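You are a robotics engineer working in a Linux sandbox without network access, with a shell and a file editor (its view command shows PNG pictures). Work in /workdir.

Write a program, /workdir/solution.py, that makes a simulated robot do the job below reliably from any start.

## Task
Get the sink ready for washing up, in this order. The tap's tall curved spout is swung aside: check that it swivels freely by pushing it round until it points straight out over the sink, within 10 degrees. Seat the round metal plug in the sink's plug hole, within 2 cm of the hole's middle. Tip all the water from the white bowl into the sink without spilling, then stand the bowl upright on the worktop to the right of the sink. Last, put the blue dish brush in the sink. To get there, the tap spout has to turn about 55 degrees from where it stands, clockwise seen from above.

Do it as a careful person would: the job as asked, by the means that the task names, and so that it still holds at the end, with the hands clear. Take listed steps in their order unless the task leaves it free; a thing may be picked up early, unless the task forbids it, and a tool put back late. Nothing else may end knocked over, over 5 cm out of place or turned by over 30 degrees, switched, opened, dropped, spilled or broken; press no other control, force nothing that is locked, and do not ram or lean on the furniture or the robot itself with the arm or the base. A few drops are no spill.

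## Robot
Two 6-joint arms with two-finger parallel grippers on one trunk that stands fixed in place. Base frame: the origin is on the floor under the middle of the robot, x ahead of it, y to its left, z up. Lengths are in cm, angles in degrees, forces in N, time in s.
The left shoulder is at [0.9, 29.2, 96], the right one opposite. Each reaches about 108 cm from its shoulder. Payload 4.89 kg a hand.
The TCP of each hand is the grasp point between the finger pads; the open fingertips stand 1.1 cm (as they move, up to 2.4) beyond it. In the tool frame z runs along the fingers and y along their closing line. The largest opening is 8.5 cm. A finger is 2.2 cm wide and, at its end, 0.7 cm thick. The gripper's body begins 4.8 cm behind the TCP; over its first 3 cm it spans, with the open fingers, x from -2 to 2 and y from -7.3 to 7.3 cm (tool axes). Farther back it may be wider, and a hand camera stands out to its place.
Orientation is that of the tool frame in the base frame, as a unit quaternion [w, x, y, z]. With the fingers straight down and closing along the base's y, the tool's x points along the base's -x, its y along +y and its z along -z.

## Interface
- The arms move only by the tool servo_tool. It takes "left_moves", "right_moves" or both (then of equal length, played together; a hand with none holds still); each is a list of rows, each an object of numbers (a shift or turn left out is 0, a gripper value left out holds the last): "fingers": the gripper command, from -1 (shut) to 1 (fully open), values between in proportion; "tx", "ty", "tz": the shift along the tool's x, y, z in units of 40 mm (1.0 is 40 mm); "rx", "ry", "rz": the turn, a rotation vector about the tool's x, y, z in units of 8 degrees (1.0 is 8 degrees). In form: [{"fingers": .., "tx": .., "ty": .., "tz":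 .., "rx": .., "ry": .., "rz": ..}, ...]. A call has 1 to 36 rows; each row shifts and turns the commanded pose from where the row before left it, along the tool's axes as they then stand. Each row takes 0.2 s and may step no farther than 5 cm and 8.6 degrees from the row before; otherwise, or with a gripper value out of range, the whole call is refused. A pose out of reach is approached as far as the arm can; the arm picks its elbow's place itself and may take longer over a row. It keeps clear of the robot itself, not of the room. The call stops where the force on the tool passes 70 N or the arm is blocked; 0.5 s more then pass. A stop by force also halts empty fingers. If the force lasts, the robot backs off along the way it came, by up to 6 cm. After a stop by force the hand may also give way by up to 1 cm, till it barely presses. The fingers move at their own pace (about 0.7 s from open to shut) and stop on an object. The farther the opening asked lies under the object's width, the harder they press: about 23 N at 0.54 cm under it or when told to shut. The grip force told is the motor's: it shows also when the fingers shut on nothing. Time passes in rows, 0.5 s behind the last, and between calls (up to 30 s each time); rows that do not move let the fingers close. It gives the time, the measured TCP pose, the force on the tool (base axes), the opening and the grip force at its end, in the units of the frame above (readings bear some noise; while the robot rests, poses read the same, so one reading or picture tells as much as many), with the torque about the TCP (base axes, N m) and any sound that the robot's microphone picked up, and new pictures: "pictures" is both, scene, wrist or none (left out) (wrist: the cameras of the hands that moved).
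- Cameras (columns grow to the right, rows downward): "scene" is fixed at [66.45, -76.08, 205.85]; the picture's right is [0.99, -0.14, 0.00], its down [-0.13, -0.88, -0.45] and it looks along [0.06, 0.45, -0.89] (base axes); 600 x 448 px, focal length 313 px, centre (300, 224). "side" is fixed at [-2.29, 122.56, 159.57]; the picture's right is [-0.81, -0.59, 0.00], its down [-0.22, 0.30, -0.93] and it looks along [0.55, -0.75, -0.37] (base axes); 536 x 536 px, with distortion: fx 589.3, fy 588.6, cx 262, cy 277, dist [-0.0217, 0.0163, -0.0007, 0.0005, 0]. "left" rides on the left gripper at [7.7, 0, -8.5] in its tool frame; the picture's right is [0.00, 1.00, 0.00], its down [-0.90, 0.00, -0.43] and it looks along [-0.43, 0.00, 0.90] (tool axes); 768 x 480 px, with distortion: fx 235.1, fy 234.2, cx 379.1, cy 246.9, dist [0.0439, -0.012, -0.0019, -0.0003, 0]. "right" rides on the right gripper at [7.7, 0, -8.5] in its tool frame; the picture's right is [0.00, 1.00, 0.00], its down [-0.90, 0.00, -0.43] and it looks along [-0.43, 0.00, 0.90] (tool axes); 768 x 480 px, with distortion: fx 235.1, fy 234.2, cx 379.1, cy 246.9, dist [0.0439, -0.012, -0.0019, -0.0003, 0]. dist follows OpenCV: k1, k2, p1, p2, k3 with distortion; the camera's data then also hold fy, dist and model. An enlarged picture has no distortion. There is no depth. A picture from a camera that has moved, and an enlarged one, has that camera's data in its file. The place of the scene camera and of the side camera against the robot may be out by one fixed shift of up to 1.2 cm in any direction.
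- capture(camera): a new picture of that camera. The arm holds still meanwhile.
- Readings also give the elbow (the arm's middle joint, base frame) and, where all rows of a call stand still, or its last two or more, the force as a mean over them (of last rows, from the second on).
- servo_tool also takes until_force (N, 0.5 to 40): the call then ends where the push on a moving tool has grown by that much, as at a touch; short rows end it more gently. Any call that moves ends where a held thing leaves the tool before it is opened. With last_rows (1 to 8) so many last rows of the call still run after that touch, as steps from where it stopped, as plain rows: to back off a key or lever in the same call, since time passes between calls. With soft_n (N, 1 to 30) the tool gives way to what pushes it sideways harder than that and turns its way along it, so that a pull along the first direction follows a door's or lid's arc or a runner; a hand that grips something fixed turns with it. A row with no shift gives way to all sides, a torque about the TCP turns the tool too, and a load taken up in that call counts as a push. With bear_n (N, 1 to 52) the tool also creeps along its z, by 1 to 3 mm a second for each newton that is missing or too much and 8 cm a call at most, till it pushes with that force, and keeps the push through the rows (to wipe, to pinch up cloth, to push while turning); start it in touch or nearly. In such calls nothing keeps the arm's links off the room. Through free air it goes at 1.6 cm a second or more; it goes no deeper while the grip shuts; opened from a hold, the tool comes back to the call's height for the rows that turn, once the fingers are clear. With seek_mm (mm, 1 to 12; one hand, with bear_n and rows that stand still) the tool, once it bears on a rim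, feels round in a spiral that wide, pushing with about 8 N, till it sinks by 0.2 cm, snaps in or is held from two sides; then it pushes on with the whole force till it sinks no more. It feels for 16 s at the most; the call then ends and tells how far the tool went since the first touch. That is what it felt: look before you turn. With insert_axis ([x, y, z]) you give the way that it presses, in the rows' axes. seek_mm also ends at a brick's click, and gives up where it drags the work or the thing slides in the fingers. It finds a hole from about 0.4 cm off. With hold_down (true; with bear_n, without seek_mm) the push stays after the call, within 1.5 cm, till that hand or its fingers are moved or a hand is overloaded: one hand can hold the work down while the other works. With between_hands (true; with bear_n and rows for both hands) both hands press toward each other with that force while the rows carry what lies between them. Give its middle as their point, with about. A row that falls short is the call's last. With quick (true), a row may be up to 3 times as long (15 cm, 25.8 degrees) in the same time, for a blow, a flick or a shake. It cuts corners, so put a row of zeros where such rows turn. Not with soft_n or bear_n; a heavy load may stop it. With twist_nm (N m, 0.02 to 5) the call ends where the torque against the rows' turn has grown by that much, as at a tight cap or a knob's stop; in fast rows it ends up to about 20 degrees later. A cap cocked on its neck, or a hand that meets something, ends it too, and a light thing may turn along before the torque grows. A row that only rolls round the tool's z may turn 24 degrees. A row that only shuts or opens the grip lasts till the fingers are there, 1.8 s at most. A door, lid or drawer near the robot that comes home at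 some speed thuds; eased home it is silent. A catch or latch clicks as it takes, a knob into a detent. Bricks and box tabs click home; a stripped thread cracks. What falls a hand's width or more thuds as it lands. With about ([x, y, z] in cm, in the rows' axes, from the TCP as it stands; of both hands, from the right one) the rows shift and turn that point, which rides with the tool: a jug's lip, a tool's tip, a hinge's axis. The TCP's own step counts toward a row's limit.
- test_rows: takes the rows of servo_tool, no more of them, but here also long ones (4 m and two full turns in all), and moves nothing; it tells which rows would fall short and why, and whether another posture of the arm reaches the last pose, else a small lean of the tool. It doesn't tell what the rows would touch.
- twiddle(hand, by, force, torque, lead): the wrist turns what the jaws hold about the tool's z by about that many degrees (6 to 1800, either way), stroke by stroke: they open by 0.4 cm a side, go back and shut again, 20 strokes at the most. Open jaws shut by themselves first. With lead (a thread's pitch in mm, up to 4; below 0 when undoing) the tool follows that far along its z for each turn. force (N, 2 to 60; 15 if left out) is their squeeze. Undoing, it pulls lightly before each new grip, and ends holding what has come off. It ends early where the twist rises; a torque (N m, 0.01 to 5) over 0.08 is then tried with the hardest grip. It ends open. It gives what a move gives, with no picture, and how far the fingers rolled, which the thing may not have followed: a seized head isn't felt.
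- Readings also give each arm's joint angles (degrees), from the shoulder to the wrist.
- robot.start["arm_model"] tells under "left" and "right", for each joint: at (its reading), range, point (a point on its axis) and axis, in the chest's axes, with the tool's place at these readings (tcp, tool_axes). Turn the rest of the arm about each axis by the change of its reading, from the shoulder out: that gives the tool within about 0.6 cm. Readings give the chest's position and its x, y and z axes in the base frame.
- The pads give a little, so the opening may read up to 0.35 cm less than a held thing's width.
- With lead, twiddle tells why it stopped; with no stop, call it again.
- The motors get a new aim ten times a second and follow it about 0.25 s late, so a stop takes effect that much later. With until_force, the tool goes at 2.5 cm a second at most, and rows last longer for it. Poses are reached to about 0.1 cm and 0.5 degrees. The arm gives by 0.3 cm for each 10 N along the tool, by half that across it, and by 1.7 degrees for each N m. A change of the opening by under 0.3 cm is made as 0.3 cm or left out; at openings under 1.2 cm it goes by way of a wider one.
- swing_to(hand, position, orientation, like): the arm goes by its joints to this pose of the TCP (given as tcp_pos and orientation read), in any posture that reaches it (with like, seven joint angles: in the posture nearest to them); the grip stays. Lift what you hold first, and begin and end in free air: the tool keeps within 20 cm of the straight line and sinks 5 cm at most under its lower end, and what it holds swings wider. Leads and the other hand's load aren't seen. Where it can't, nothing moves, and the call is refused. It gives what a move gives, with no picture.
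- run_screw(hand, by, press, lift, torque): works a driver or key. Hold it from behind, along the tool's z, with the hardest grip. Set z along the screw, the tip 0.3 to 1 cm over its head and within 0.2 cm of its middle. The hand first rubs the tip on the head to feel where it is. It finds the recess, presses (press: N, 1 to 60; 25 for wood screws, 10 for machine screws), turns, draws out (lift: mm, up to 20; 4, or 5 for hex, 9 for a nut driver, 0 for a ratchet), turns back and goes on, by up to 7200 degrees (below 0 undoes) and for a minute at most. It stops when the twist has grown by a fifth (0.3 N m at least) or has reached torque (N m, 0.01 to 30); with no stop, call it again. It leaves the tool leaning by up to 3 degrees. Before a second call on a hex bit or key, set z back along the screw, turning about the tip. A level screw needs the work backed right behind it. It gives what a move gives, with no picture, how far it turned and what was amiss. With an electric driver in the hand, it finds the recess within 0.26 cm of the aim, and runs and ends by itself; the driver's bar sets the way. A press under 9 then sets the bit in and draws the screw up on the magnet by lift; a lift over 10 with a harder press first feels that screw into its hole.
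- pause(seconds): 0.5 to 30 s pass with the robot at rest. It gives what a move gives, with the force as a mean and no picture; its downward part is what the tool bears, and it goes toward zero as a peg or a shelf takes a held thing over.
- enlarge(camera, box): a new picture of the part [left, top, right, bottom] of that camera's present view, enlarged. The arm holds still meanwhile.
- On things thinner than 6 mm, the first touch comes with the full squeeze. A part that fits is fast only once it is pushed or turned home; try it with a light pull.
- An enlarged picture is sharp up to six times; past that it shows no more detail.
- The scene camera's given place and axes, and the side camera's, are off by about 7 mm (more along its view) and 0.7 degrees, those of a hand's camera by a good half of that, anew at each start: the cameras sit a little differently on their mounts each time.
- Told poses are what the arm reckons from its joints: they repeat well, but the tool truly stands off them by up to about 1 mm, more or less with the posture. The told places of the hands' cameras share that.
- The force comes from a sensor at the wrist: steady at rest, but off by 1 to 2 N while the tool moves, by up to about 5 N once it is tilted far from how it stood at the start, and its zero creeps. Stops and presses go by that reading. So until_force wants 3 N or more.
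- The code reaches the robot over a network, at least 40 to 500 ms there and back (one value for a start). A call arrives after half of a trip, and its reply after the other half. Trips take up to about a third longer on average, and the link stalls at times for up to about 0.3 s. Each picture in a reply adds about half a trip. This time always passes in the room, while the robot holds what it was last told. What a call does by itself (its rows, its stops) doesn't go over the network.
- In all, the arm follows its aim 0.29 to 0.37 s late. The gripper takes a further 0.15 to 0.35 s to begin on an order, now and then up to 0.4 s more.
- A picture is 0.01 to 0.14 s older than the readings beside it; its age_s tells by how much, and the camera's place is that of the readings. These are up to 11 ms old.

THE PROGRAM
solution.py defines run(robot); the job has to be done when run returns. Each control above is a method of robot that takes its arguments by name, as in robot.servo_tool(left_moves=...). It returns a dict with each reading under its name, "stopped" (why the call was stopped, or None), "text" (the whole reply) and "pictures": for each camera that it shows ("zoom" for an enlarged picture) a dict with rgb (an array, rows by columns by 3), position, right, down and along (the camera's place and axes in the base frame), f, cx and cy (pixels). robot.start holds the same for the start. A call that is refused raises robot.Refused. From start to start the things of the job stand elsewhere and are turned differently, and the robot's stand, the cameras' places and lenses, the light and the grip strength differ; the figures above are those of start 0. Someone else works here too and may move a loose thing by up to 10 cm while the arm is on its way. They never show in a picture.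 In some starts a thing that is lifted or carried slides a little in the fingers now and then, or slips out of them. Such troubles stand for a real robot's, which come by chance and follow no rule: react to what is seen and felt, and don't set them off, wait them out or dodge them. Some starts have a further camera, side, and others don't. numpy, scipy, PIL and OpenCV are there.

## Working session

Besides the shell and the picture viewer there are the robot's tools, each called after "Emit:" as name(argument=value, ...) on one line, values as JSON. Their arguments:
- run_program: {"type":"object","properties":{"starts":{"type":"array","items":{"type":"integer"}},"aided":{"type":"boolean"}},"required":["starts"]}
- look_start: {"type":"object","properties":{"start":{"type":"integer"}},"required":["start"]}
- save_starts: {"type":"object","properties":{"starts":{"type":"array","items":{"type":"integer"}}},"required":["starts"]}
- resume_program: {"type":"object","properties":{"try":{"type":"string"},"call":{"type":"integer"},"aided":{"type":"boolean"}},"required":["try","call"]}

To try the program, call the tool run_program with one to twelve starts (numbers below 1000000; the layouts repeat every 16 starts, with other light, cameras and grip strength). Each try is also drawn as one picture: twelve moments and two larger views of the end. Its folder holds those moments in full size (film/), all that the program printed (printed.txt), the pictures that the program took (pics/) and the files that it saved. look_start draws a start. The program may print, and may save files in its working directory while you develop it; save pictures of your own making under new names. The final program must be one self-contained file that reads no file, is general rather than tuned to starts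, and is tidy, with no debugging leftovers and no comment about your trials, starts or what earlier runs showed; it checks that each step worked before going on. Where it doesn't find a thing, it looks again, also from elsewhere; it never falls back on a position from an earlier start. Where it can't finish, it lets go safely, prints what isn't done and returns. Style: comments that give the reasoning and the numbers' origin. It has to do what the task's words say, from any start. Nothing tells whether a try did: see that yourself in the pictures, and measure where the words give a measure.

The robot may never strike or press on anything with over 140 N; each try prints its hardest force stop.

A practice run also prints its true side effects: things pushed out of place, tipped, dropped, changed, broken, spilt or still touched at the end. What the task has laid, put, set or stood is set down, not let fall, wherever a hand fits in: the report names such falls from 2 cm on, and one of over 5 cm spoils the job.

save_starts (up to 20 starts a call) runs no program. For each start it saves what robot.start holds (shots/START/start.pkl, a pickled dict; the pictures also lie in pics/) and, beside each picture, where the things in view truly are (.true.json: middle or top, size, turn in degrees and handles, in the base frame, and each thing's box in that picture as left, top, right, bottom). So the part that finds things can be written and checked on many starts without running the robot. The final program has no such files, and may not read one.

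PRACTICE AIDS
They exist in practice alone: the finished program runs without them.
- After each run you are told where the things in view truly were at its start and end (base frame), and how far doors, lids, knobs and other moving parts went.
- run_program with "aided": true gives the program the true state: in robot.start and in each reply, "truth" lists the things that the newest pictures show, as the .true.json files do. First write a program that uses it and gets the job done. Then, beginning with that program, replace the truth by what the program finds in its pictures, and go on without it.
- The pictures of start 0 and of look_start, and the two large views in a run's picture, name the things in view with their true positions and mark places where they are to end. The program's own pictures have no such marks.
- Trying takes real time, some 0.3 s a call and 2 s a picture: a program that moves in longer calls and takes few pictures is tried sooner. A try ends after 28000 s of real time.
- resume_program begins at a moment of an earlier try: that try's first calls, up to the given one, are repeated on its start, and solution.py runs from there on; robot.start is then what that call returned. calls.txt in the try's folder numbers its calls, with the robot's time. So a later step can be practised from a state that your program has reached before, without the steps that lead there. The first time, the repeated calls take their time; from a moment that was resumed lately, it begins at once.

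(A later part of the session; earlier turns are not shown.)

```bash
cd /workdir && cat src/e_job.py
```

```text
# --------------------------------------------------------------------------------------------
# The three things that are carried. A hold is the tool's pose in the thing's frame.
# --------------------------------------------------------------------------------------------

HOOK_LEAN = 64       # of the fingers from the vertical, when they hook the full bowl


def plug_hold(lean):
    """The pads round the knob, whose middle lies 0.85 cm from their tips: that leaves the tips
    0.5 cm over the disc. The tool leans in the plane of the pads, which keeps the plug level."""
    R = tool_axes(0, lean, 0)
    return Pose(KNOB_H * Z - (tip_reach(2 * KNOB_R) - 0.85) * R[:, 2], R)


def brush_hold(yaw, lean):
    """Across the thick part of the handle, with the tips 0.7 cm over the ground."""
    R = tool_axes(yaw, lean, yaw)
    tips = np.array([-3.5, 0, 0.7 + 0.6 * abs(np.sin(np.radians(lean)))])
    return Pose(tips - tip_reach(2.3) * R[:, 2], R)


def bowl_hold(lean, depth=0.0, aside=0.0):
    """Astride the wall at the bowl's -x, with the camera to its right. The rim lies `depth`
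    behind the TCP, and `aside` from it toward the finger that is in the bowl."""
    z, inward = turn(Y, -lean) @ -Z, turn(Y, -lean) @ X
    tcp = np.array([0.2 - BOWL_R, 0, BOWL_H]) + depth * z - aside * inward
    return Pose(tcp, np.array([-Y, np.cross(Y, z), z]).T)


def bowl_hold_at(gap):
    """The hold that the fingers' gap tells: the farther the bowl has sagged, the more its wall
    lies aslant between the pads. The table was measured on the bowl in these jaws."""
    lean = np.interp(gap, [1.1, 1.65, 1.9, 2.7, 4.0, 4.4, 5.0], [19, 34, 41, 50, 64, 69, 75])
    return bowl_hold(lean, np.interp(gap, [1.1, 4.0], [1.9, 2.6]), gap / 2)


def plug_solids(frame):
    return [Solid(frame.p, frame.p, PLUG_R, 0.8), Solid(frame.p, frame.p, KNOB_R, 2.7)]


def bowl_solids(frame):
    return [Solid(frame.p, frame.p, BOWL_R, BOWL_H)]


def brush_solids(frame):
    tail, middle, head = (frame.p + x * frame.R[:, 0] for x in (-11.5, -2.0, BRUSH_HEAD_X))
    return [Solid(tail, middle, 1.2, 2.8), Solid(middle, head, 1.0, 3.9),
            Solid(head, head, 2.7, 3.9)]


# round: it looks the same from all sides; hover: how far back along the fingers the last look is
# taken; open_gap: with which the fingers come and go; shut_gap: to which they are told to close;
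# held: the range of gaps that a good hold gives.
Thing = namedtuple(
    "Thing", "name find find_sunk solids balls holds round hover open_gap shut_gap held")

PLUG = Thing("plug", find_plug, find_sunk_plug, plug_solids, plug_balls(),
             [plug_hold(lean) for lean in (0, 10, -10, 18, -18, 26, 34, 40)],
             True, 8.0, 4.4, 0.0, (1.3, 2.5))
BRUSH = Thing("brush", find_brush, find_brush, brush_solids, brush_balls(),
              [brush_hold(yaw, lean) for lean in (0, 12, -12, 24, -24) for yaw in (0, 180)],
              False, 10.0, 5.0, 0.0, (1.1, 3.0))
# The empty bowl is pinched by its wall, which leans by 19 degrees at the rim.
BOWL = Thing("bowl", find_bowl, find_bowl, bowl_solids, bowl_balls(), [bowl_hold(19, 2.1)],
             True, 10.0, 5.0, 0.0, (0.7, 2.5))
# The full one makes 1 N m about its rim, which is more than a pinch bears. So it is hooked: its
# rim catches behind the inner pad (2.3 cm behind the TCP) and its belly lies on the outer
# fingertip. The jaws close to only 0.4 cm under that span, as a strong grip would tip it back.
FULL_BOWL = BOWL._replace(holds=[bowl_hold(HOOK_LEAN, 3.15, 2.15)], open_gap=6.5, shut_gap=3.6,
                          held=(3.6, 4.6))

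LIFT = 4.0       # how far a thing is lifted straight up, and from how high it is felt down
TRIES = 8        # for each step

Way = namedtuple("Way", "thing hand hold start goal room")


def lean_of(pose):
    return float(np.degrees(np.arccos(-pose.R[2, 2])))


def entry(pose):
    """The pose in which the fingers come and go. They enter the flat hook at a lean of 30 degrees
    and only then swing down, since from lower down the bowl's rim closes to a line."""
    return Pose(pose.p, pose.R @ turn(X, 30.0 - lean_of(pose))) if lean_of(pose) > 45 else pose


def turned(place):
    """A round thing at this place, turned every way."""
    return [upright(place, yaw) for yaw in range(0, 360, 15)]


# --------------------------------------------------------------------------------------------
# Finding, picking and placing
# --------------------------------------------------------------------------------------------

class Worker:
    """Both hands at the sink. One works at a time, while the other waits at its side."""

    def __init__(self, robot):
        self.left, self.right = Hand(robot, "left"), Hand(robot, "right")
        self.kitchen = None
        self.seen = {}           # each thing's frame, as long as it is known
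        self.clutter = None      # the places right of the sink that aren't bare
        self.busy = None         # the hand that is out over the worktop
        self.under_way = None    # the way of the thing that it carries

    # ---- moving about ----

    def parked(self, hand):
        """At the height and reach that the hands start with, out at the arm's own side."""
        return Pose(np.array([35.0, -56.0 * hand.arm.side, 126.0]), tool_axes(0))

    def park(self):
        if self.busy is not None:
            self.busy.move(route(self.kitchen, self.busy, self.parked(self.busy)))
            self.busy = None

    def travel(self, hand, goal, **how):
        if self.busy is not hand:
            self.park()
            self.busy = hand
        hand.move(route(self.kitchen, hand, goal, **how))

    def slack(self, hand, poses, gap, **how):
        return self.kitchen.slack(hand.arm, through(poses, step=5.0), gap, **how)

    def look_from(self, hand, u, v, w, yaw=0.0, lean=10.0):
        self.travel(hand, Pose(self.kitchen.at(u, v, w), tool_axes(yaw, lean, yaw)))
        return hand.look()

    # ---- finding ----

    def survey(self):
        """Finds the sink, and what else shows in the same picture."""
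        for hand in (self.left, self.right):
            hand.grip(FULL_GAP)
        self.right.go(self.parked(self.right), step=4.0)
        # 37 cm over a worktop, the wide lens takes in all of it that the arms reach.
        for x, y in ((62.0, 20.0), (55.0, 0.0), (55.0, 40.0)):
            self.left.go(Pose(np.array([x, y, USUAL_TOP + 37]), tool_axes(0, 8, 0)), step=4.0)
            view = self.left.look()
            frame = find_sink(view)
            if frame is not None:
                break
        else:
            raise Trouble("the sink isn't in sight")
        self.kitchen, self.busy = Kitchen(frame), self.left
        for thing in (BOWL, PLUG, BRUSH):
            self.spot(thing, view)
        self.spot_bottle(view)

    def survey_right(self):
        """Looks over the worktop to the right of the sink."""
        view = self.look_from(self.right, -27, -50, 39, lean=12)
        self.spot_bottle(view)
        self.clutter = find_clutter(view, self.kitchen.places(self.kitchen.at(-8, -50), 40)[0])
        return view

    def spot_bottle(self, view):
        bottle = find_bottle(view, self.kitchen.places()[0])
        if bottle is not None:
            self.kitchen.solids["bottle"] = [Solid(bottle.p, bottle.p, BOTTLE_R + 0.5, BOTTLE_H)]

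    def note(self, thing, frame):
        self.seen[thing.name] = frame
        self.kitchen.solids[thing.name] = [] if frame is None else thing.solids(frame)
        return frame

    def spot(self, thing, view, near=None):
        """Seeks the thing in this view, and notes where it is if it shows.

        From a place `near` which it was, it may have been moved by up to 10 cm."""
        worktop, floor = self.kitchen.places(near, 14.0)
        frame = thing.find(view, worktop)
        if frame is None and thing.find_sunk:
            frame = thing.find_sunk(view, self.kitchen.floor_in_sight(view.camera.p, floor))
        return frame and self.note(thing, frame)

    def where(self, thing):
        """Where the thing was last seen; if that isn't known, it is sought."""
        if self.seen.get(thing.name) is not None:
            return self.seen[thing.name]
        stations = [(self.left, -22, 0, 30), (self.right, -27, -50, 39), (self.left, -27, 45, 37),
                    (self.right, -18, -30, 32), (self.right, -18, -66, 32),
                    (self.left, -22, -20, 30), (self.left, -18, 62, 32), (self.left, -9, 0, 4)]
        for hand, u, v, w in sorted(stations, key=lambda station: station[0] is not self.busy):
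            frame = self.spot(thing, self.look_from(hand, u, v, w))
            if frame is not None:
                return frame
        raise Trouble(f"the {thing.name} isn't to be found")

    # ---- choosing a way ----

    def room_at(self, places, apart_from):
        """How far each place is from the clutter, the other things and the worktop's edges."""
        q = self.kitchen.local(places)
        flange = np.hypot(np.maximum(np.abs(q[:, 0]) - FLANGE_U, 0),
                          np.maximum(np.abs(q[:, 1]) - FLANGE_V, 0))
        return np.min([KDTree(self.clutter).query(places)[0], flange, q[:, 0] - FRONT_U,
                       self.kitchen.distance(places, ["spout", apart_from])], 0)

    def free_places(self, thing, us, vs, needed, ample):
        """Those of these places on the worktop that have room, the best first. A centimetre of
        room is worth ten of nearness to the left arm, which has to reach them all."""
        places = np.array([self.kitchen.at(u, v) for u in us for v in vs])
        room = np.minimum(self.room_at(places, thing.name), ample)
        order = np.argsort(0.1 * np.linalg.norm(places - self.left.arm.base, axis=1) - room)
        return [places[i] for i in order if room[i] > needed]

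    def grasp_room(self, hand, thing, frame, hold):
        """The slack of coming to the thing at this frame, and of leaving it there."""
        astride = compose(frame, entry(hold))
        hover = backed(astride, thing.hover)
        room = self.slack(hand, [hover, astride, compose(frame, hold)], thing.open_gap,
                          ignore=[thing.name], landing=True)
        if room < TIGHT:
            return room
        return min(room, self.slack(hand, [over_rim(self.kitchen, hover), hover], FULL_GAP))

    def load_room(self, hand, thing, frame, hold):
        """The slack of lifting the thing from this frame, or of lowering it there."""
        grasp = compose(frame, hold)
        above = shifted(grasp, LIFT * Z)
        return self.slack(hand, [over_rim(self.kitchen, above), above, grasp], thing.held[1],
                          load=carried(thing.balls, hold), ignore=[thing.name], landing=True)

    def best_frame(self, hand, thing, frames, hold, lying=False):
        """The first of the frames that no later one clearly beats in slack, and its slack."""
        if thing.round:
            # The wrist is least twisted, and the reach longest, with the hand facing outward.
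            frames = sorted(frames, key=lambda frame: abs(wrap(
                bearing(frame.R[:, 0]) - hand.arm.outward(frame.p))))
        best, most = None, -np.inf
        for frame in frames:
            room = self.grasp_room(hand, thing, frame, hold)
            if room > most and not lying:
                room = min(room, self.load_room(hand, thing, frame, hold))
            if room > most + 0.4:
                best, most = frame, room
            if most > ROOMY - 0.4:
                break
        return best, min(most, ROOMY)

    def best_way(self, hand, thing, frame, goals):
        """How this hand best takes the thing from its frame to one of the goals, or None."""
        starts = turned(frame.p) if thing.round else [frame]
        best, needed = None, TIGHT
        for hold in thing.holds:
            start, room = self.best_frame(hand, thing, starts, hold, lying=True)
            if room > needed:
                goal, goal_room = self.best_frame(hand, thing, goals, hold)
                if min(room, goal_room) > needed:
                    best = Way(thing, hand, hold, start, goal, min(room, goal_room))
                    needed = best.room + 0.7     # later holds lean more, so have to be worth it
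        return best

    def relay(self, thing, frame, stops, goals):
        """The best way to a stop from which the left hand can take the thing on to its goal."""
        best, most = None, -np.inf
        for stop in stops:
            onward = self.best_way(self.left, thing, stop[0], goals)
            if onward is None or onward.room <= most or level_distance(stop[0].p, frame.p) < 3:
                continue
            for hand in (self.right, self.left):
                way = self.best_way(hand, thing, frame, stop)
                if way is not None and min(way.room, onward.room) > most + 0.5:
                    best, most = way, min(way.room, onward.room)
            if most > 2.5:
                break
        return best

    # ---- picking and placing ----

    def confirm(self, way, frame, within):
        """The thing's frame by a new look; an Upset if that is off the frame it is expected at."""
        thing = way.thing
        found = self.spot(thing, way.hand.look(), frame.p)
        if found is None:
            self.note(thing, None)
            raise Upset(f"the {thing.name} isn't where it was")
        found = Pose(found.p, frame.R) if thing.round else found
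        if level_distance(found.p, frame.p) > within or found.R[:, 0] @ frame.R[:, 0] < 0.99:
            raise Upset(f"the {thing.name} has been moved")
        return found

    def pick(self, way):
        """Takes the thing and lifts it. Someone may move it even after the last look, so the
        fingers feel their way."""
        thing, hand = way.thing, way.hand
        self.travel(hand, backed(compose(way.start, entry(way.hold)), thing.hover))
        frame = self.confirm(way, way.start, 1.5)
        astride, grasp = compose(frame, entry(way.hold)), compose(frame, way.hold)
        hand.grip(thing.open_gap)
        try:
            if hand.feel(backed(astride, 1.5), 5.0, 0.4) or hand.feel(astride, 5.0, 0.2):
                # A touch just short of the grasp is the ground, or the plug's disc.
                if np.linalg.norm(hand.aim.p - astride.p) > 0.9:
                    raise Upset(f"the fingers met something on the way to the {thing.name}")
                hand.go(shifted(hand.aim, 0.3 * Z))
            if thing is FULL_BOWL:
                # A miss costs nothing with the other things, but a bad hold on this would spill.
                self.confirm(way, frame, 1.3)
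                hand.move(leg(hand.aim, grasp, swing=3.0, eased=True))
            hand.grip(thing.shut_gap)
            if not (hand.holds() and thing.held[0] < hand.gap() < thing.held[1]):
                raise Upset(f"the fingers missed the {thing.name}")
        except Upset:
            self.let_go(way)
            raise
        self.note(thing, None)
        self.under_way, hand.load = way._replace(start=frame), carried(thing.balls, way.hold)
        hand.go(shifted(hand.aim, LIFT * Z), step=0.7)
        if self.check_hold():
            self.carry(shifted(frame, LIFT * Z))

    def check_hold(self):
        """Makes sure that the thing is still held. Tells whether it has turned in the fingers."""
        way = self.under_way
        if not way.hand.holds():
            raise Upset(f"the {way.thing.name} slipped out of the fingers")
        if way.thing.name != BOWL.name:
            return False
        hold = bowl_hold_at(way.hand.gap())
        if abs(lean_of(hold) - lean_of(way.hold)) < 6.0:
            return False
        self.under_way, way.hand.load = way._replace(hold=hold), carried(BOWL.balls, hold)
        return True

    def carry(self, frame):
        """At half speed, turning about the thing's own middle, so that water doesn't slosh.
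        A bowl that has sagged on the way is brought level again."""
        for _ in range(3):
            way = self.under_way
            self.travel(way.hand, compose(frame, way.hold), step=2.0, swing=5.0,
                        anchor=invert(way.hold).p)
            if not self.check_hold():
                return

    def place(self, goal):
        """Sets the thing down by touch, leaves it and looks where it lies."""
        self.carry(shifted(goal, LIFT * Z))
        way = self.under_way
        hand, pose = way.hand, compose(goal, way.hold)
        if not (hand.feel(shifted(pose, 1.5 * Z), 5.0, 0.35)
                or hand.feel(shifted(pose, -2.0 * Z), 5.0, 0.2)):
            raise Upset(f"the {way.thing.name} met no ground")
        self.let_go(way)
        self.spot(way.thing, hand.look(), goal.p)

    def let_go(self, way):
        thing, hand = way.thing, way.hand
        hand.grip(thing.open_gap)
        self.under_way = hand.load = None
        self.note(thing, None)
        steep = entry(hand.aim)
        hand.follow(through([hand.aim, steep, backed(steep, thing.hover)], step=1.5, swing=4.0))
        hand.grip(FULL_GAP)

    def shift(self, way):
        if way is None:
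            raise Trouble("it is out of reach")
        self.pick(way)
        self.place(way.goal)

    def recover(self):
        """Empties the hand: what it still holds goes back to where it was, else straight down."""
        way = self.under_way
        if way is None:
            return
        if way.hand.holds():
            try:
                self.place(way.start)
            except (Trouble, Upset):
                way.hand.feel(shifted(way.hand.aim, -40.0 * Z), 5.0, 0.35)
                self.let_go(way)
        else:
            self.under_way = way.hand.load = None
            way.hand.grip(FULL_GAP)
            self.spot(way.thing, way.hand.look())

    def insist(self, check, action):
        """Acts till the check says that the outcome holds."""
        for _ in range(TRIES):
            try:
                if check():
                    return
                action()
            except Upset as upset:
                print("Taking it up anew:", upset)
                self.recover()
        if not check():
            raise Trouble(f"it didn't come right in {TRIES} tries")
```

```bash
cd /workdir && cat src/f_steps.py src/z_debug.py; cat ps.py; cat st.sh lg.sh mk.sh
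```

```text
# --------------------------------------------------------------------------------------------
# The job: for each step a check, and an action for as long as the check fails
# --------------------------------------------------------------------------------------------

# Pinched, the bowl is then tipped by 90 degrees. Its wall is level at the lip at about 80.
POURED_LEAN = -71


class Job(Worker):
    def __init__(self, robot):
        super().__init__(robot)
        self.hole_found = False
        self.stand = None        # where the bowl is to stand in the end
        self.pours = 0           # how often it has been tipped
        self.tipped = False      # whether that was right over, the last time

    # ---- the spout ----

    def spout_is_straight(self):
        """Measured from two sides, as from one the spout looks alike at two angles."""
        views = []
        for v, yaw in ((26, -38), (-4, 0), (12, -18)):
            views.append(self.look_from(self.left, -16, v, 31, yaw, 70))
            angle = find_spout(views, self.kitchen) if len(views) > 1 else None
            if angle is not None:
                self.kitchen.spout = [angle]
                return abs(angle) < 5.0      # half of what is allowed; the measure is good to 2
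        raise Trouble("the spout isn't in sight")

    def push_pose(self, angle, yaw, way, grip):
        """Shut fingers, nearly level, with their flank against the piece that hangs down.

        They point along `yaw` and push clockwise if `way` is 1. The tube's middle is half a
        finger and its own radius from theirs, and `grip` beyond the TCP."""
        R = tool_axes(yaw, 75, yaw) @ turn(Z, -90 * way)
        return Pose(self.kitchen.spout_end(angle, 23.5) - R @ [-1.1 - SPOUT_TUBE, 0, grip], R)

    def best_push(self, angle):
        """The push that brings the spout nearest to straight: its hand, the pose that it starts
        from, its arc, and the pose in which it ends clear of the tube."""
        way, best, least = np.sign(angle), None, np.inf
        for hand, yaw, grip, share in itertools.product(
                (self.right, self.left), range(-60, 61, 5), (0.2, 1.0), (0.0, 0.3, 0.6)):
            angles = np.linspace(angle, share * angle, int(abs(angle) / 2) + 2)
            # The flank has to face the way the tube goes, or the tube slides off it.
            slant = np.abs(self.kitchen.yaw + angles - yaw).max()
            if slant > 45:
                continue
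            arc = [self.push_pose(a, yaw, way, grip) for a in angles]
            ready, clear = (shifted(end, 3.0 * end.R[:, 0]) for end in (arc[0], arc[-1]))
            room = self.slack(hand, [backed(ready, 10), ready, *arc[::5], arc[-1], clear,
                                     backed(clear, 10)], 0.0, ignore=["spout"])
            cost = abs(share * angle) + 0.1 * slant + 2 * grip - 2 * min(room, ROOMY)
            if room > TIGHT and cost < least:
                best, least = (hand, ready, arc, clear), cost
        if best is None:
            raise Trouble("it is out of reach")
        return best

    def push_spout(self):
        angle = self.kitchen.spout[0]
        hand, ready, arc, clear = self.best_push(angle)
        self.travel(hand, backed(ready, 10))
        hand.grip(0.0)
        hand.go(ready, step=2.0)
        self.kitchen.spout = list(np.linspace(angle, 0, 5))
        # A free spout takes under 1 N; one that resists 15 N is not to be forced.
        stuck = hand.follow(through([hand.aim, *arc], step=0.7), touch=15.0)
        hand.go(shifted(hand.aim, clear.p - arc[-1].p), step=1.5)
        hand.go(backed(hand.aim, 10))
        hand.grip(FULL_GAP)
        if stuck:
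            raise Trouble("it doesn't swivel freely")

    # ---- the plug ----

    def plug_is_seated(self):
        """From close by, with the hole in the clear between the camera and the fingertips."""
        for v in (0.0, 5.0, -5.0):
            view = self.look_from(self.left, -4, v, -4, 0, 15)
            hole = self.kitchen.hole() if self.hole_found else find_hole(view, self.kitchen)
            if hole is not None:
                # This close look tells the sink's place better than the first one did.
                self.kitchen.frame = Pose(hole + BASIN_DEPTH * Z, self.kitchen.frame.R)
                self.hole_found = True
                seated = seal_share(view, hole) < 0.2
                if seated:
                    self.note(PLUG, upright(hole, 0))
                return seated
        raise Trouble("the plug hole isn't in sight")

    def move_plug(self):
        if self.clutter is None:
            view = self.survey_right()
            self.spot(PLUG, view)
            self.spot(BRUSH, view)
        plug, seats = self.where(PLUG), turned(self.kitchen.hole())
        way = self.best_way(self.left, PLUG, plug, seats)
        if way is None or way.room < 2.0:
            # Only the left hand reaches the hole, so the right one brings the plug over.
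            stops = self.free_places(PLUG, range(-26, 1, 3), range(-33, -50, -3), PLUG_R + 0.5, 6.5)
            way = self.relay(PLUG, plug, map(turned, stops[:8]), seats) or way
        self.shift(way)

    # ---- the bowl ----

    def can_stand_bowl(self, place):
        """Whether the left hand gets it there, both pinched and sagged."""
        return all(self.best_frame(self.left, BOWL, turned(place), bowl_hold_at(gap))[1] > 2.0
                   for gap in (1.1, 1.9))

    def bowl_has_room(self):
        """Whether it has a place, all clear of the sink, that leaves the brush free to fetch."""
        brush = self.spot(BRUSH, self.survey_right()) or self.where(BRUSH)
        bowl, self.stand = self.seen.get(BOWL.name), None
        places = self.free_places(BOWL, range(-22, 8, 3), range(-42, -62, -3),
                                  BOWL_R + 1, BOWL_R + 4)
        for place in itertools.islice(filter(self.can_stand_bowl, places), 6):
            self.note(BOWL, upright(place, 0))
            way = self.best_way(self.left, BRUSH, brush, self.brush_rests())
            if way is not None and way.room > 2.0:
                self.stand = place
                break
        self.note(BOWL, bowl)
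        return self.stand is not None

    def pour_path(self, yaw, u, v, leans):
        """The hand's poses at these leans, with the bowl pointing to the right along the basin.

        The bowl hangs 19.6 cm long from the fingers, so they rise as they turn. That keeps the
        lip just over the basin's rim, and inside it however the bowl lies between the fingers."""
        heights = np.interp(leans, (POURED_LEAN, HOOK_LEAN), (22.0, 9.5))
        return [Pose(self.kitchen.at(u, v, w), turn(Z, self.kitchen.yaw + yaw) @ bowl_hold(lean).R)
                for lean, w in zip(leans, heights)]

    def best_pour(self):
        """With the lip 7 cm or more inside the basin's front wall, and the hand before the spout.
        There has to be room for the bowl hooked, half pinched and pinched."""
        best, most = None, TIGHT
        leans = np.linspace(HOOK_LEAN, POURED_LEAN, 15)
        for pour in itertools.product((-90, -85, -95), (-11.0, -12.0, -13.0), (11.0, 13.0)):
            room = min(self.slack(self.left, self.pour_path(*pour, part), gap,
                                  load=carried(BOWL.balls, bowl_hold_at(gap)), ignore=[BOWL.name])
                       for gap, part in ((4.1, leans[:5]), (1.9, leans[2:]), (1.1, leans[5:])))
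            if min(room, ROOMY) > most + 0.3:
                best, most = pour, room
        if best is None:
            raise Trouble("there is no room to tip the bowl")
        return best

    def tip(self, pour, first, last, rate):
        """Turns the hand from one lean to the other, by `rate` degrees a second."""
        leans = np.linspace(first, last, int(abs(last - first) / (0.2 * rate)) + 2)
        self.left.move(through([self.left.aim, *self.pour_path(*pour, leans)[1:]]))

    def tip_out(self, pour):
        """Tips the bowl as far as its hold bears, and back. Tells whether that was right over.

        The hook holds by the bowl's weight, and lets go at a tilt of 70 degrees, where the bowl
        hangs straight under its rim. So the jaws are told to shut before the water runs (from 22
        degrees on). They often get the wall into a pinch as it grows lighter; while they haven't,
        the tilt stays at 46 degrees, which leaves about 1.5 N of water."""
        level = lean_of(self.under_way.hold)
        lean = level - 18.0
        self.tip(pour, level, lean, 5.0)         # at 5 degrees a second the stream stays thin
        self.left.grip(0.0)
        while True:
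            gap = self.left.gap()
            goal = POURED_LEAN if gap < 2.2 else lean_of(bowl_hold_at(gap)) - 46.0
            if goal > lean - 2.0:
                break
            self.tip(pour, lean, goal, 5.0)
            lean = goal
        self.left.wait(3.0)                      # for the stream to run dry
        self.check_hold()
        self.tip(pour, lean, lean_of(self.under_way.hold), 12.0)
        self.check_hold()
        return lean == POURED_LEAN

    def empty_bowl(self):
        bowl, pour = self.where(BOWL), self.best_pour()
        way = self.best_way(self.left, BOWL if self.pours else FULL_BOWL, bowl, turned(bowl.p))
        if way is None:
            raise Trouble("the bowl is out of reach")
        self.pick(way)
        self.carry(compose(self.pour_path(*pour, [lean_of(way.hold)])[0], invert(way.hold)))
        self.tipped = self.tip_out(pour)
        self.pours += 1
        # With water left in it, it goes back to where it stood, to be taken by a better hold.
        places = turned(self.stand if self.tipped else bowl.p)
        self.place(self.best_frame(self.left, BOWL, places, self.under_way.hold)[0])

    def bowl_is_empty(self):
        """Seen from above, so that all of its bottom shows."""
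        if not self.tipped:
            return False
        place = self.where(BOWL).p
        u, v, _ = self.kitchen.local(place)
        view = self.look_from(self.right if v < -20 else self.left, min(u - 6, -16), v, 28)
        bowl = self.spot(BOWL, view, place)
        if bowl is None:
            self.note(BOWL, None)
            raise Upset("the bowl isn't where it was")
        return water_tint(view, bowl) < 0.065

    def bowl_stands_right(self):
        u, v, _ = self.kitchen.local(self.where(BOWL).p)
        return v < -FLANGE_V - BOWL_R and u > FRONT_U + BOWL_FOOT_R + 2

    def move_bowl(self):
        self.shift(self.best_way(self.left, BOWL, self.where(BOWL), turned(self.stand)))

    # ---- the brush ----

    def brush_rests(self):
        """On the floor of the basin, across it, between the plug and the front wall."""
        return [upright(self.kitchen.at(u, v, -BASIN_DEPTH), self.kitchen.yaw + yaw)
                for u in (-9.5, -8.0) for v in (0, 4, -4) for yaw in (90, -90)]

    def clear_brush(self):
        """To the strip of worktop in front of the sink, which both hands reach."""
        u = (FRONT_U - FLANGE_U) / 2 + 0.5
        stops = [[upright(self.kitchen.at(u, v), self.kitchen.yaw + yaw)]
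                 for v in (-14, -19) for yaw in (90, -90)]
        self.shift(self.relay(BRUSH, self.where(BRUSH), stops, self.brush_rests()))

    def brush_is_in(self):
        return self.where(BRUSH).p[2] < self.kitchen.top - BASIN_DEPTH / 2

    def move_brush(self):
        way = self.best_way(self.left, BRUSH, self.where(BRUSH), self.brush_rests())
        if way is None:
            self.clear_brush()
        else:
            self.shift(way)


def run(robot):
    job = Job(robot)
    spout = ("pushing the spout straight", job.spout_is_straight, job.push_spout)
    plug = ("seating the plug", job.plug_is_seated, job.move_plug)
    steps = [spout, plug,
             ("making room for the bowl", job.bowl_has_room, job.clear_brush),
             ("tipping the water into the sink", job.bowl_is_empty, job.empty_bowl),
             ("standing the bowl right of the sink", job.bowl_stands_right, job.move_bowl),
             ("putting the brush in the sink", job.brush_is_in, job.move_brush),
             # The hands have since passed close to these two.
             ("checking the plug again", *plug[1:]), ("checking the spout again", *spout[1:])]
    failures = (Trouble, Upset, robot.Refused)
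    try:
        job.survey()
        while steps:
            job.insist(*steps[0][1:])
            steps.pop(0)
    except failures as failure:
        print(f"Stopped at {steps[0][0]}: {failure}.")
        print("Not done:", "; ".join(step[0] for step in steps))
    try:
        job.recover()
        job.park()
    except failures as failure:
        print("The hand isn't drawn back:", failure)


# ---- debugging (not in the final file) ----
import pickle as _pk, time as _time
np.set_printoptions(precision=2, suppress=True, linewidth=200)
_LOG = open("log.txt", "w")
def _log(*a): print(*a, file=_LOG, flush=True)
def _f(x):
    if isinstance(x, Way): return f"Way({x.thing.name} {x.hand.name} lean={np.degrees(np.arccos(-x.hold.R[2,2])):.0f} start={_f(x.start)} goal={_f(x.goal)} room={x.room:.1f})"
    if isinstance(x, Pose): return f"<{np.round(x.p,2)} {bearing(x.R[:,0]):.0f}>"
    if isinstance(x, Thing): return x.name
    if isinstance(x, Hand): return x.name
    if isinstance(x, (Kitchen, map)): return ""
    if isinstance(x, View): return f"view{getattr(x,'n','')}"
    if isinstance(x, float): return f"{x:.2f}"
    if isinstance(x, np.ndarray): return str(np.round(x, 2)) if x.size < 5 else f"array{x.shape}"
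    if isinstance(x, (list, tuple)): return "[" + ",".join(map(_f, x)) + "]" if len(x) < 5 else f"list{len(x)}"
    return str(x)
_Q = []
_search = search
def search(*a, **k):
    r = _search(*a, **k); _Q.append(round(r[1], 2)); return r
def _trace(cls, name, before=False):
    fn = getattr(cls, name) if cls else globals()[name]
    def g(*a, **k):
        args = " ".join(_f(x) for x in a[1 if cls is Job else 0:])
        if before: _log(f"> {name} {args}")
        _Q.clear(); t = _time.process_time()
        r = fn(*a, **k)
        if not before: _log(f"  {name} {args} -> {_f(r)} q={_Q} {_time.process_time()-t:.1f}s")
        return r
    setattr(cls, name, g) if cls else globals().__setitem__(name, g)
for _n in "spot spot_bottle relay best_pour spout_is_straight plug_is_seated bowl_has_room bowl_is_empty bowl_stands_right brush_is_in check_hold tip_out".split(): _trace(Job, _n)
for _n in "push_spout move_plug clear_brush empty_bowl move_bowl move_brush pick place recover park".split(): _trace(Job, _n, True)
for _n in "find_sink find_hole find_spout seal_share water_tint".split(): _trace(None, _n)
_N = [0]
_send, _look, _route = Hand.send, Hand.look, route
def _tr(r):
    return " ".join(f"{t['name']}:{t.get('centre')}/{t.get('yaw', t.get('now'))}/{t.get('tilt','')}" for t in r.get("truth") or [] if t["name"] in ("plug", "dish brush", "washing-up bowl", "tap spout"))
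def _s(self, rows, **how):
    aim = self.aim; r = _send(self, rows, **how); l = self.readings; n = self.name; _N[0] += 1; P = self.pose()
    extra = [x for x in l["text"].split("\n") if not x.startswith(("t:", "left", "right", "chest", "truth"))]
    _log(f"    #{_N[0]} t={l['t']:.0f} {n[0]} rows={len(rows)} {how or ''} at={np.round(P.p,1)} e={np.linalg.norm(P.p-aim.p):.2f}/{np.degrees(Rotation.from_matrix(P.R@aim.R.T).magnitude()):.1f} F={l[n+'_ft_force']} gap={self.gap()} gf={l[n+'_gripper_force']}", "SHORT" if r else "", " ".join(extra)[:160])
    return r
def _l(self):
    cap = self.robot.capture; got = {}
    class R:
        def capture(s, **k): got["r"] = cap(**k); return got["r"]
    robot, self.robot = self.robot, R()
    try: v = _look(self)
    finally: self.robot = robot
    _N[0] += 1; v.n = _N[0]
    pic = {k: x for k, x in got["r"]["pictures"][self.name].items() if k != "rgb"}
    _pk.dump(dict(pic=pic, camera=tuple(v.camera), tool=tuple(self.pose()), gap=self.gap(), truth=got["r"].get("truth"), hand=self.name, frame=tuple(_JOB[0].kitchen.frame) if _JOB[0].kitchen else None), open(f"view{v.n:03d}.pkl", "wb"))
    _log(f"    #{v.n} look {self.name} shift={np.median(self.shifts,0) if self.shifts else None} n={len(self.shifts)}", _tr(got["r"]))
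    return v
def route(kitchen, hand, goal, **how):
    t = _time.process_time(); p = _route(kitchen, hand, goal, **how)
    _log(f"    route {hand.name} rows={len(p.p)} slack={kitchen.slack(hand.arm, p, hand.gap(), hand.load):.1f} {_time.process_time()-t:.1f}s")
    return p
_wait = Hand.wait
def _w(self, s): _N[0] += 1; r = _wait(self, s); _log(f"    #{_N[0]} wait F={self.readings.get(self.name+'_mean force')} gap={self.gap()}"); return r
Hand.send, Hand.look, Hand.wait = _s, _l, _w
_JOB = []
_init = Job.__init__
def _i(self, robot): _init(self, robot); _JOB.append(self)
Job.__init__ = _i
_print = print
def print(*a, **k):
    _print(*a, **k)
    if "file" not in k: _print("!!", *a, file=_LOG, flush=True)
# compact pour summary per run
import sys,re,glob
for run in sorted(glob.glob('runs/'+sys.argv[1]+'_*')):
    L=open(run+'/log.txt').read().split('\n'); out=[]; on=False; last=None
    for l in L:
        if l.startswith('> empty_bowl'): on=True; out.append('|'); last=None
        if l.startswith('> place') and on: out.append('place')
        if re.search('bowl_is_empty|!!',l): on=False
        m=re.search(r'gap=([\d.]+) gf=([\d.]+)',l)
        if on and m and float(m.group(2))>3:
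            g=round(float(m.group(1)),1)
            if last is None or abs(g-last)>.11: out.append(f'{g}'); last=g; gf=m.group(2)
        if 'tip_out' in l: out.append(('OVER' if 'True' in l else 'half')+f'({float(gf):.0f}N)')
        if 'water_tint' in l: out.append('tint'+re.search(r'-> (\S+)',l).group(1))
        if l.startswith('!!'): out.append('['+l[3:].replace('Taking it up anew: ','')[:60]+']')
    print(run[5:],' '.join(out))
grep -E "STATE|SHORT|====" runs/$1/log.txt | sed -E 's/ +/ /g; s/STATE//; s/side [^ ]* //; s/ the commanded pose.*//' | cut -c1-150 | awk '/^ *(tilt|asked)/{printf "%s:",$0; next} {print}'
#!/bin/bash
# lg.sh run from-pattern lines
cut -c1-260 runs/$1/log.txt | grep -v "^    route" | sed -E 's/tap spout:[^ ]* [^ ]* [^ ]* //; s/shift=[^n]*n=[0-9]*//; s/\{.until_force.: ([0-9]*).0\}/u\1/; s/stopped in row//; s/ the commanded pose.*//; s/washing-up //; s/dish //; s/ +/ /g; s/: the force on the tool changed.*//' | awk -v p="$2" '$0 ~ p{f=1} f' | head -${3:-30} | cut -c1-170
#!/bin/bash
# mk.sh first last : mock on two CPUs; prints only what is notable
a=$1; b=$2; m=$(( (a+b)/2 ))
(timeout 560 python3 mock.py $(seq $a $m) > my/m1.txt 2>&1 & timeout 560 python3 mock.py $(seq $((m+1)) $b) > my/m2.txt 2>&1; wait)
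cat my/m1.txt my/m2.txt | python3 -c "
import sys,re
pre=[];n=0
for l in sys.stdin:
    m=re.match(r'(\d+) cpu (\d+) sim (\d+)',l)
    if not m:
        if not l.startswith('Not done') and l.strip() not in pre: pre.append(l.strip())
        continue
    n+=1
    notes=re.findall(r'\[. route [^]]*\]\]|<carry[^>]*>|\([a-z]+ lean \d+ room (?:0|1\.[0-2])[^)]*\)',l)
    mv=re.findall(r'moved \w+ to \[[^]]*\]',l)
    if notes or pre: print(m.group(1),'sim',m.group(3),*mv,*notes[:5],*[p[:110] for p in pre[:4]])
    pre=[]
print(n,'done',*pre[-3:])"
```

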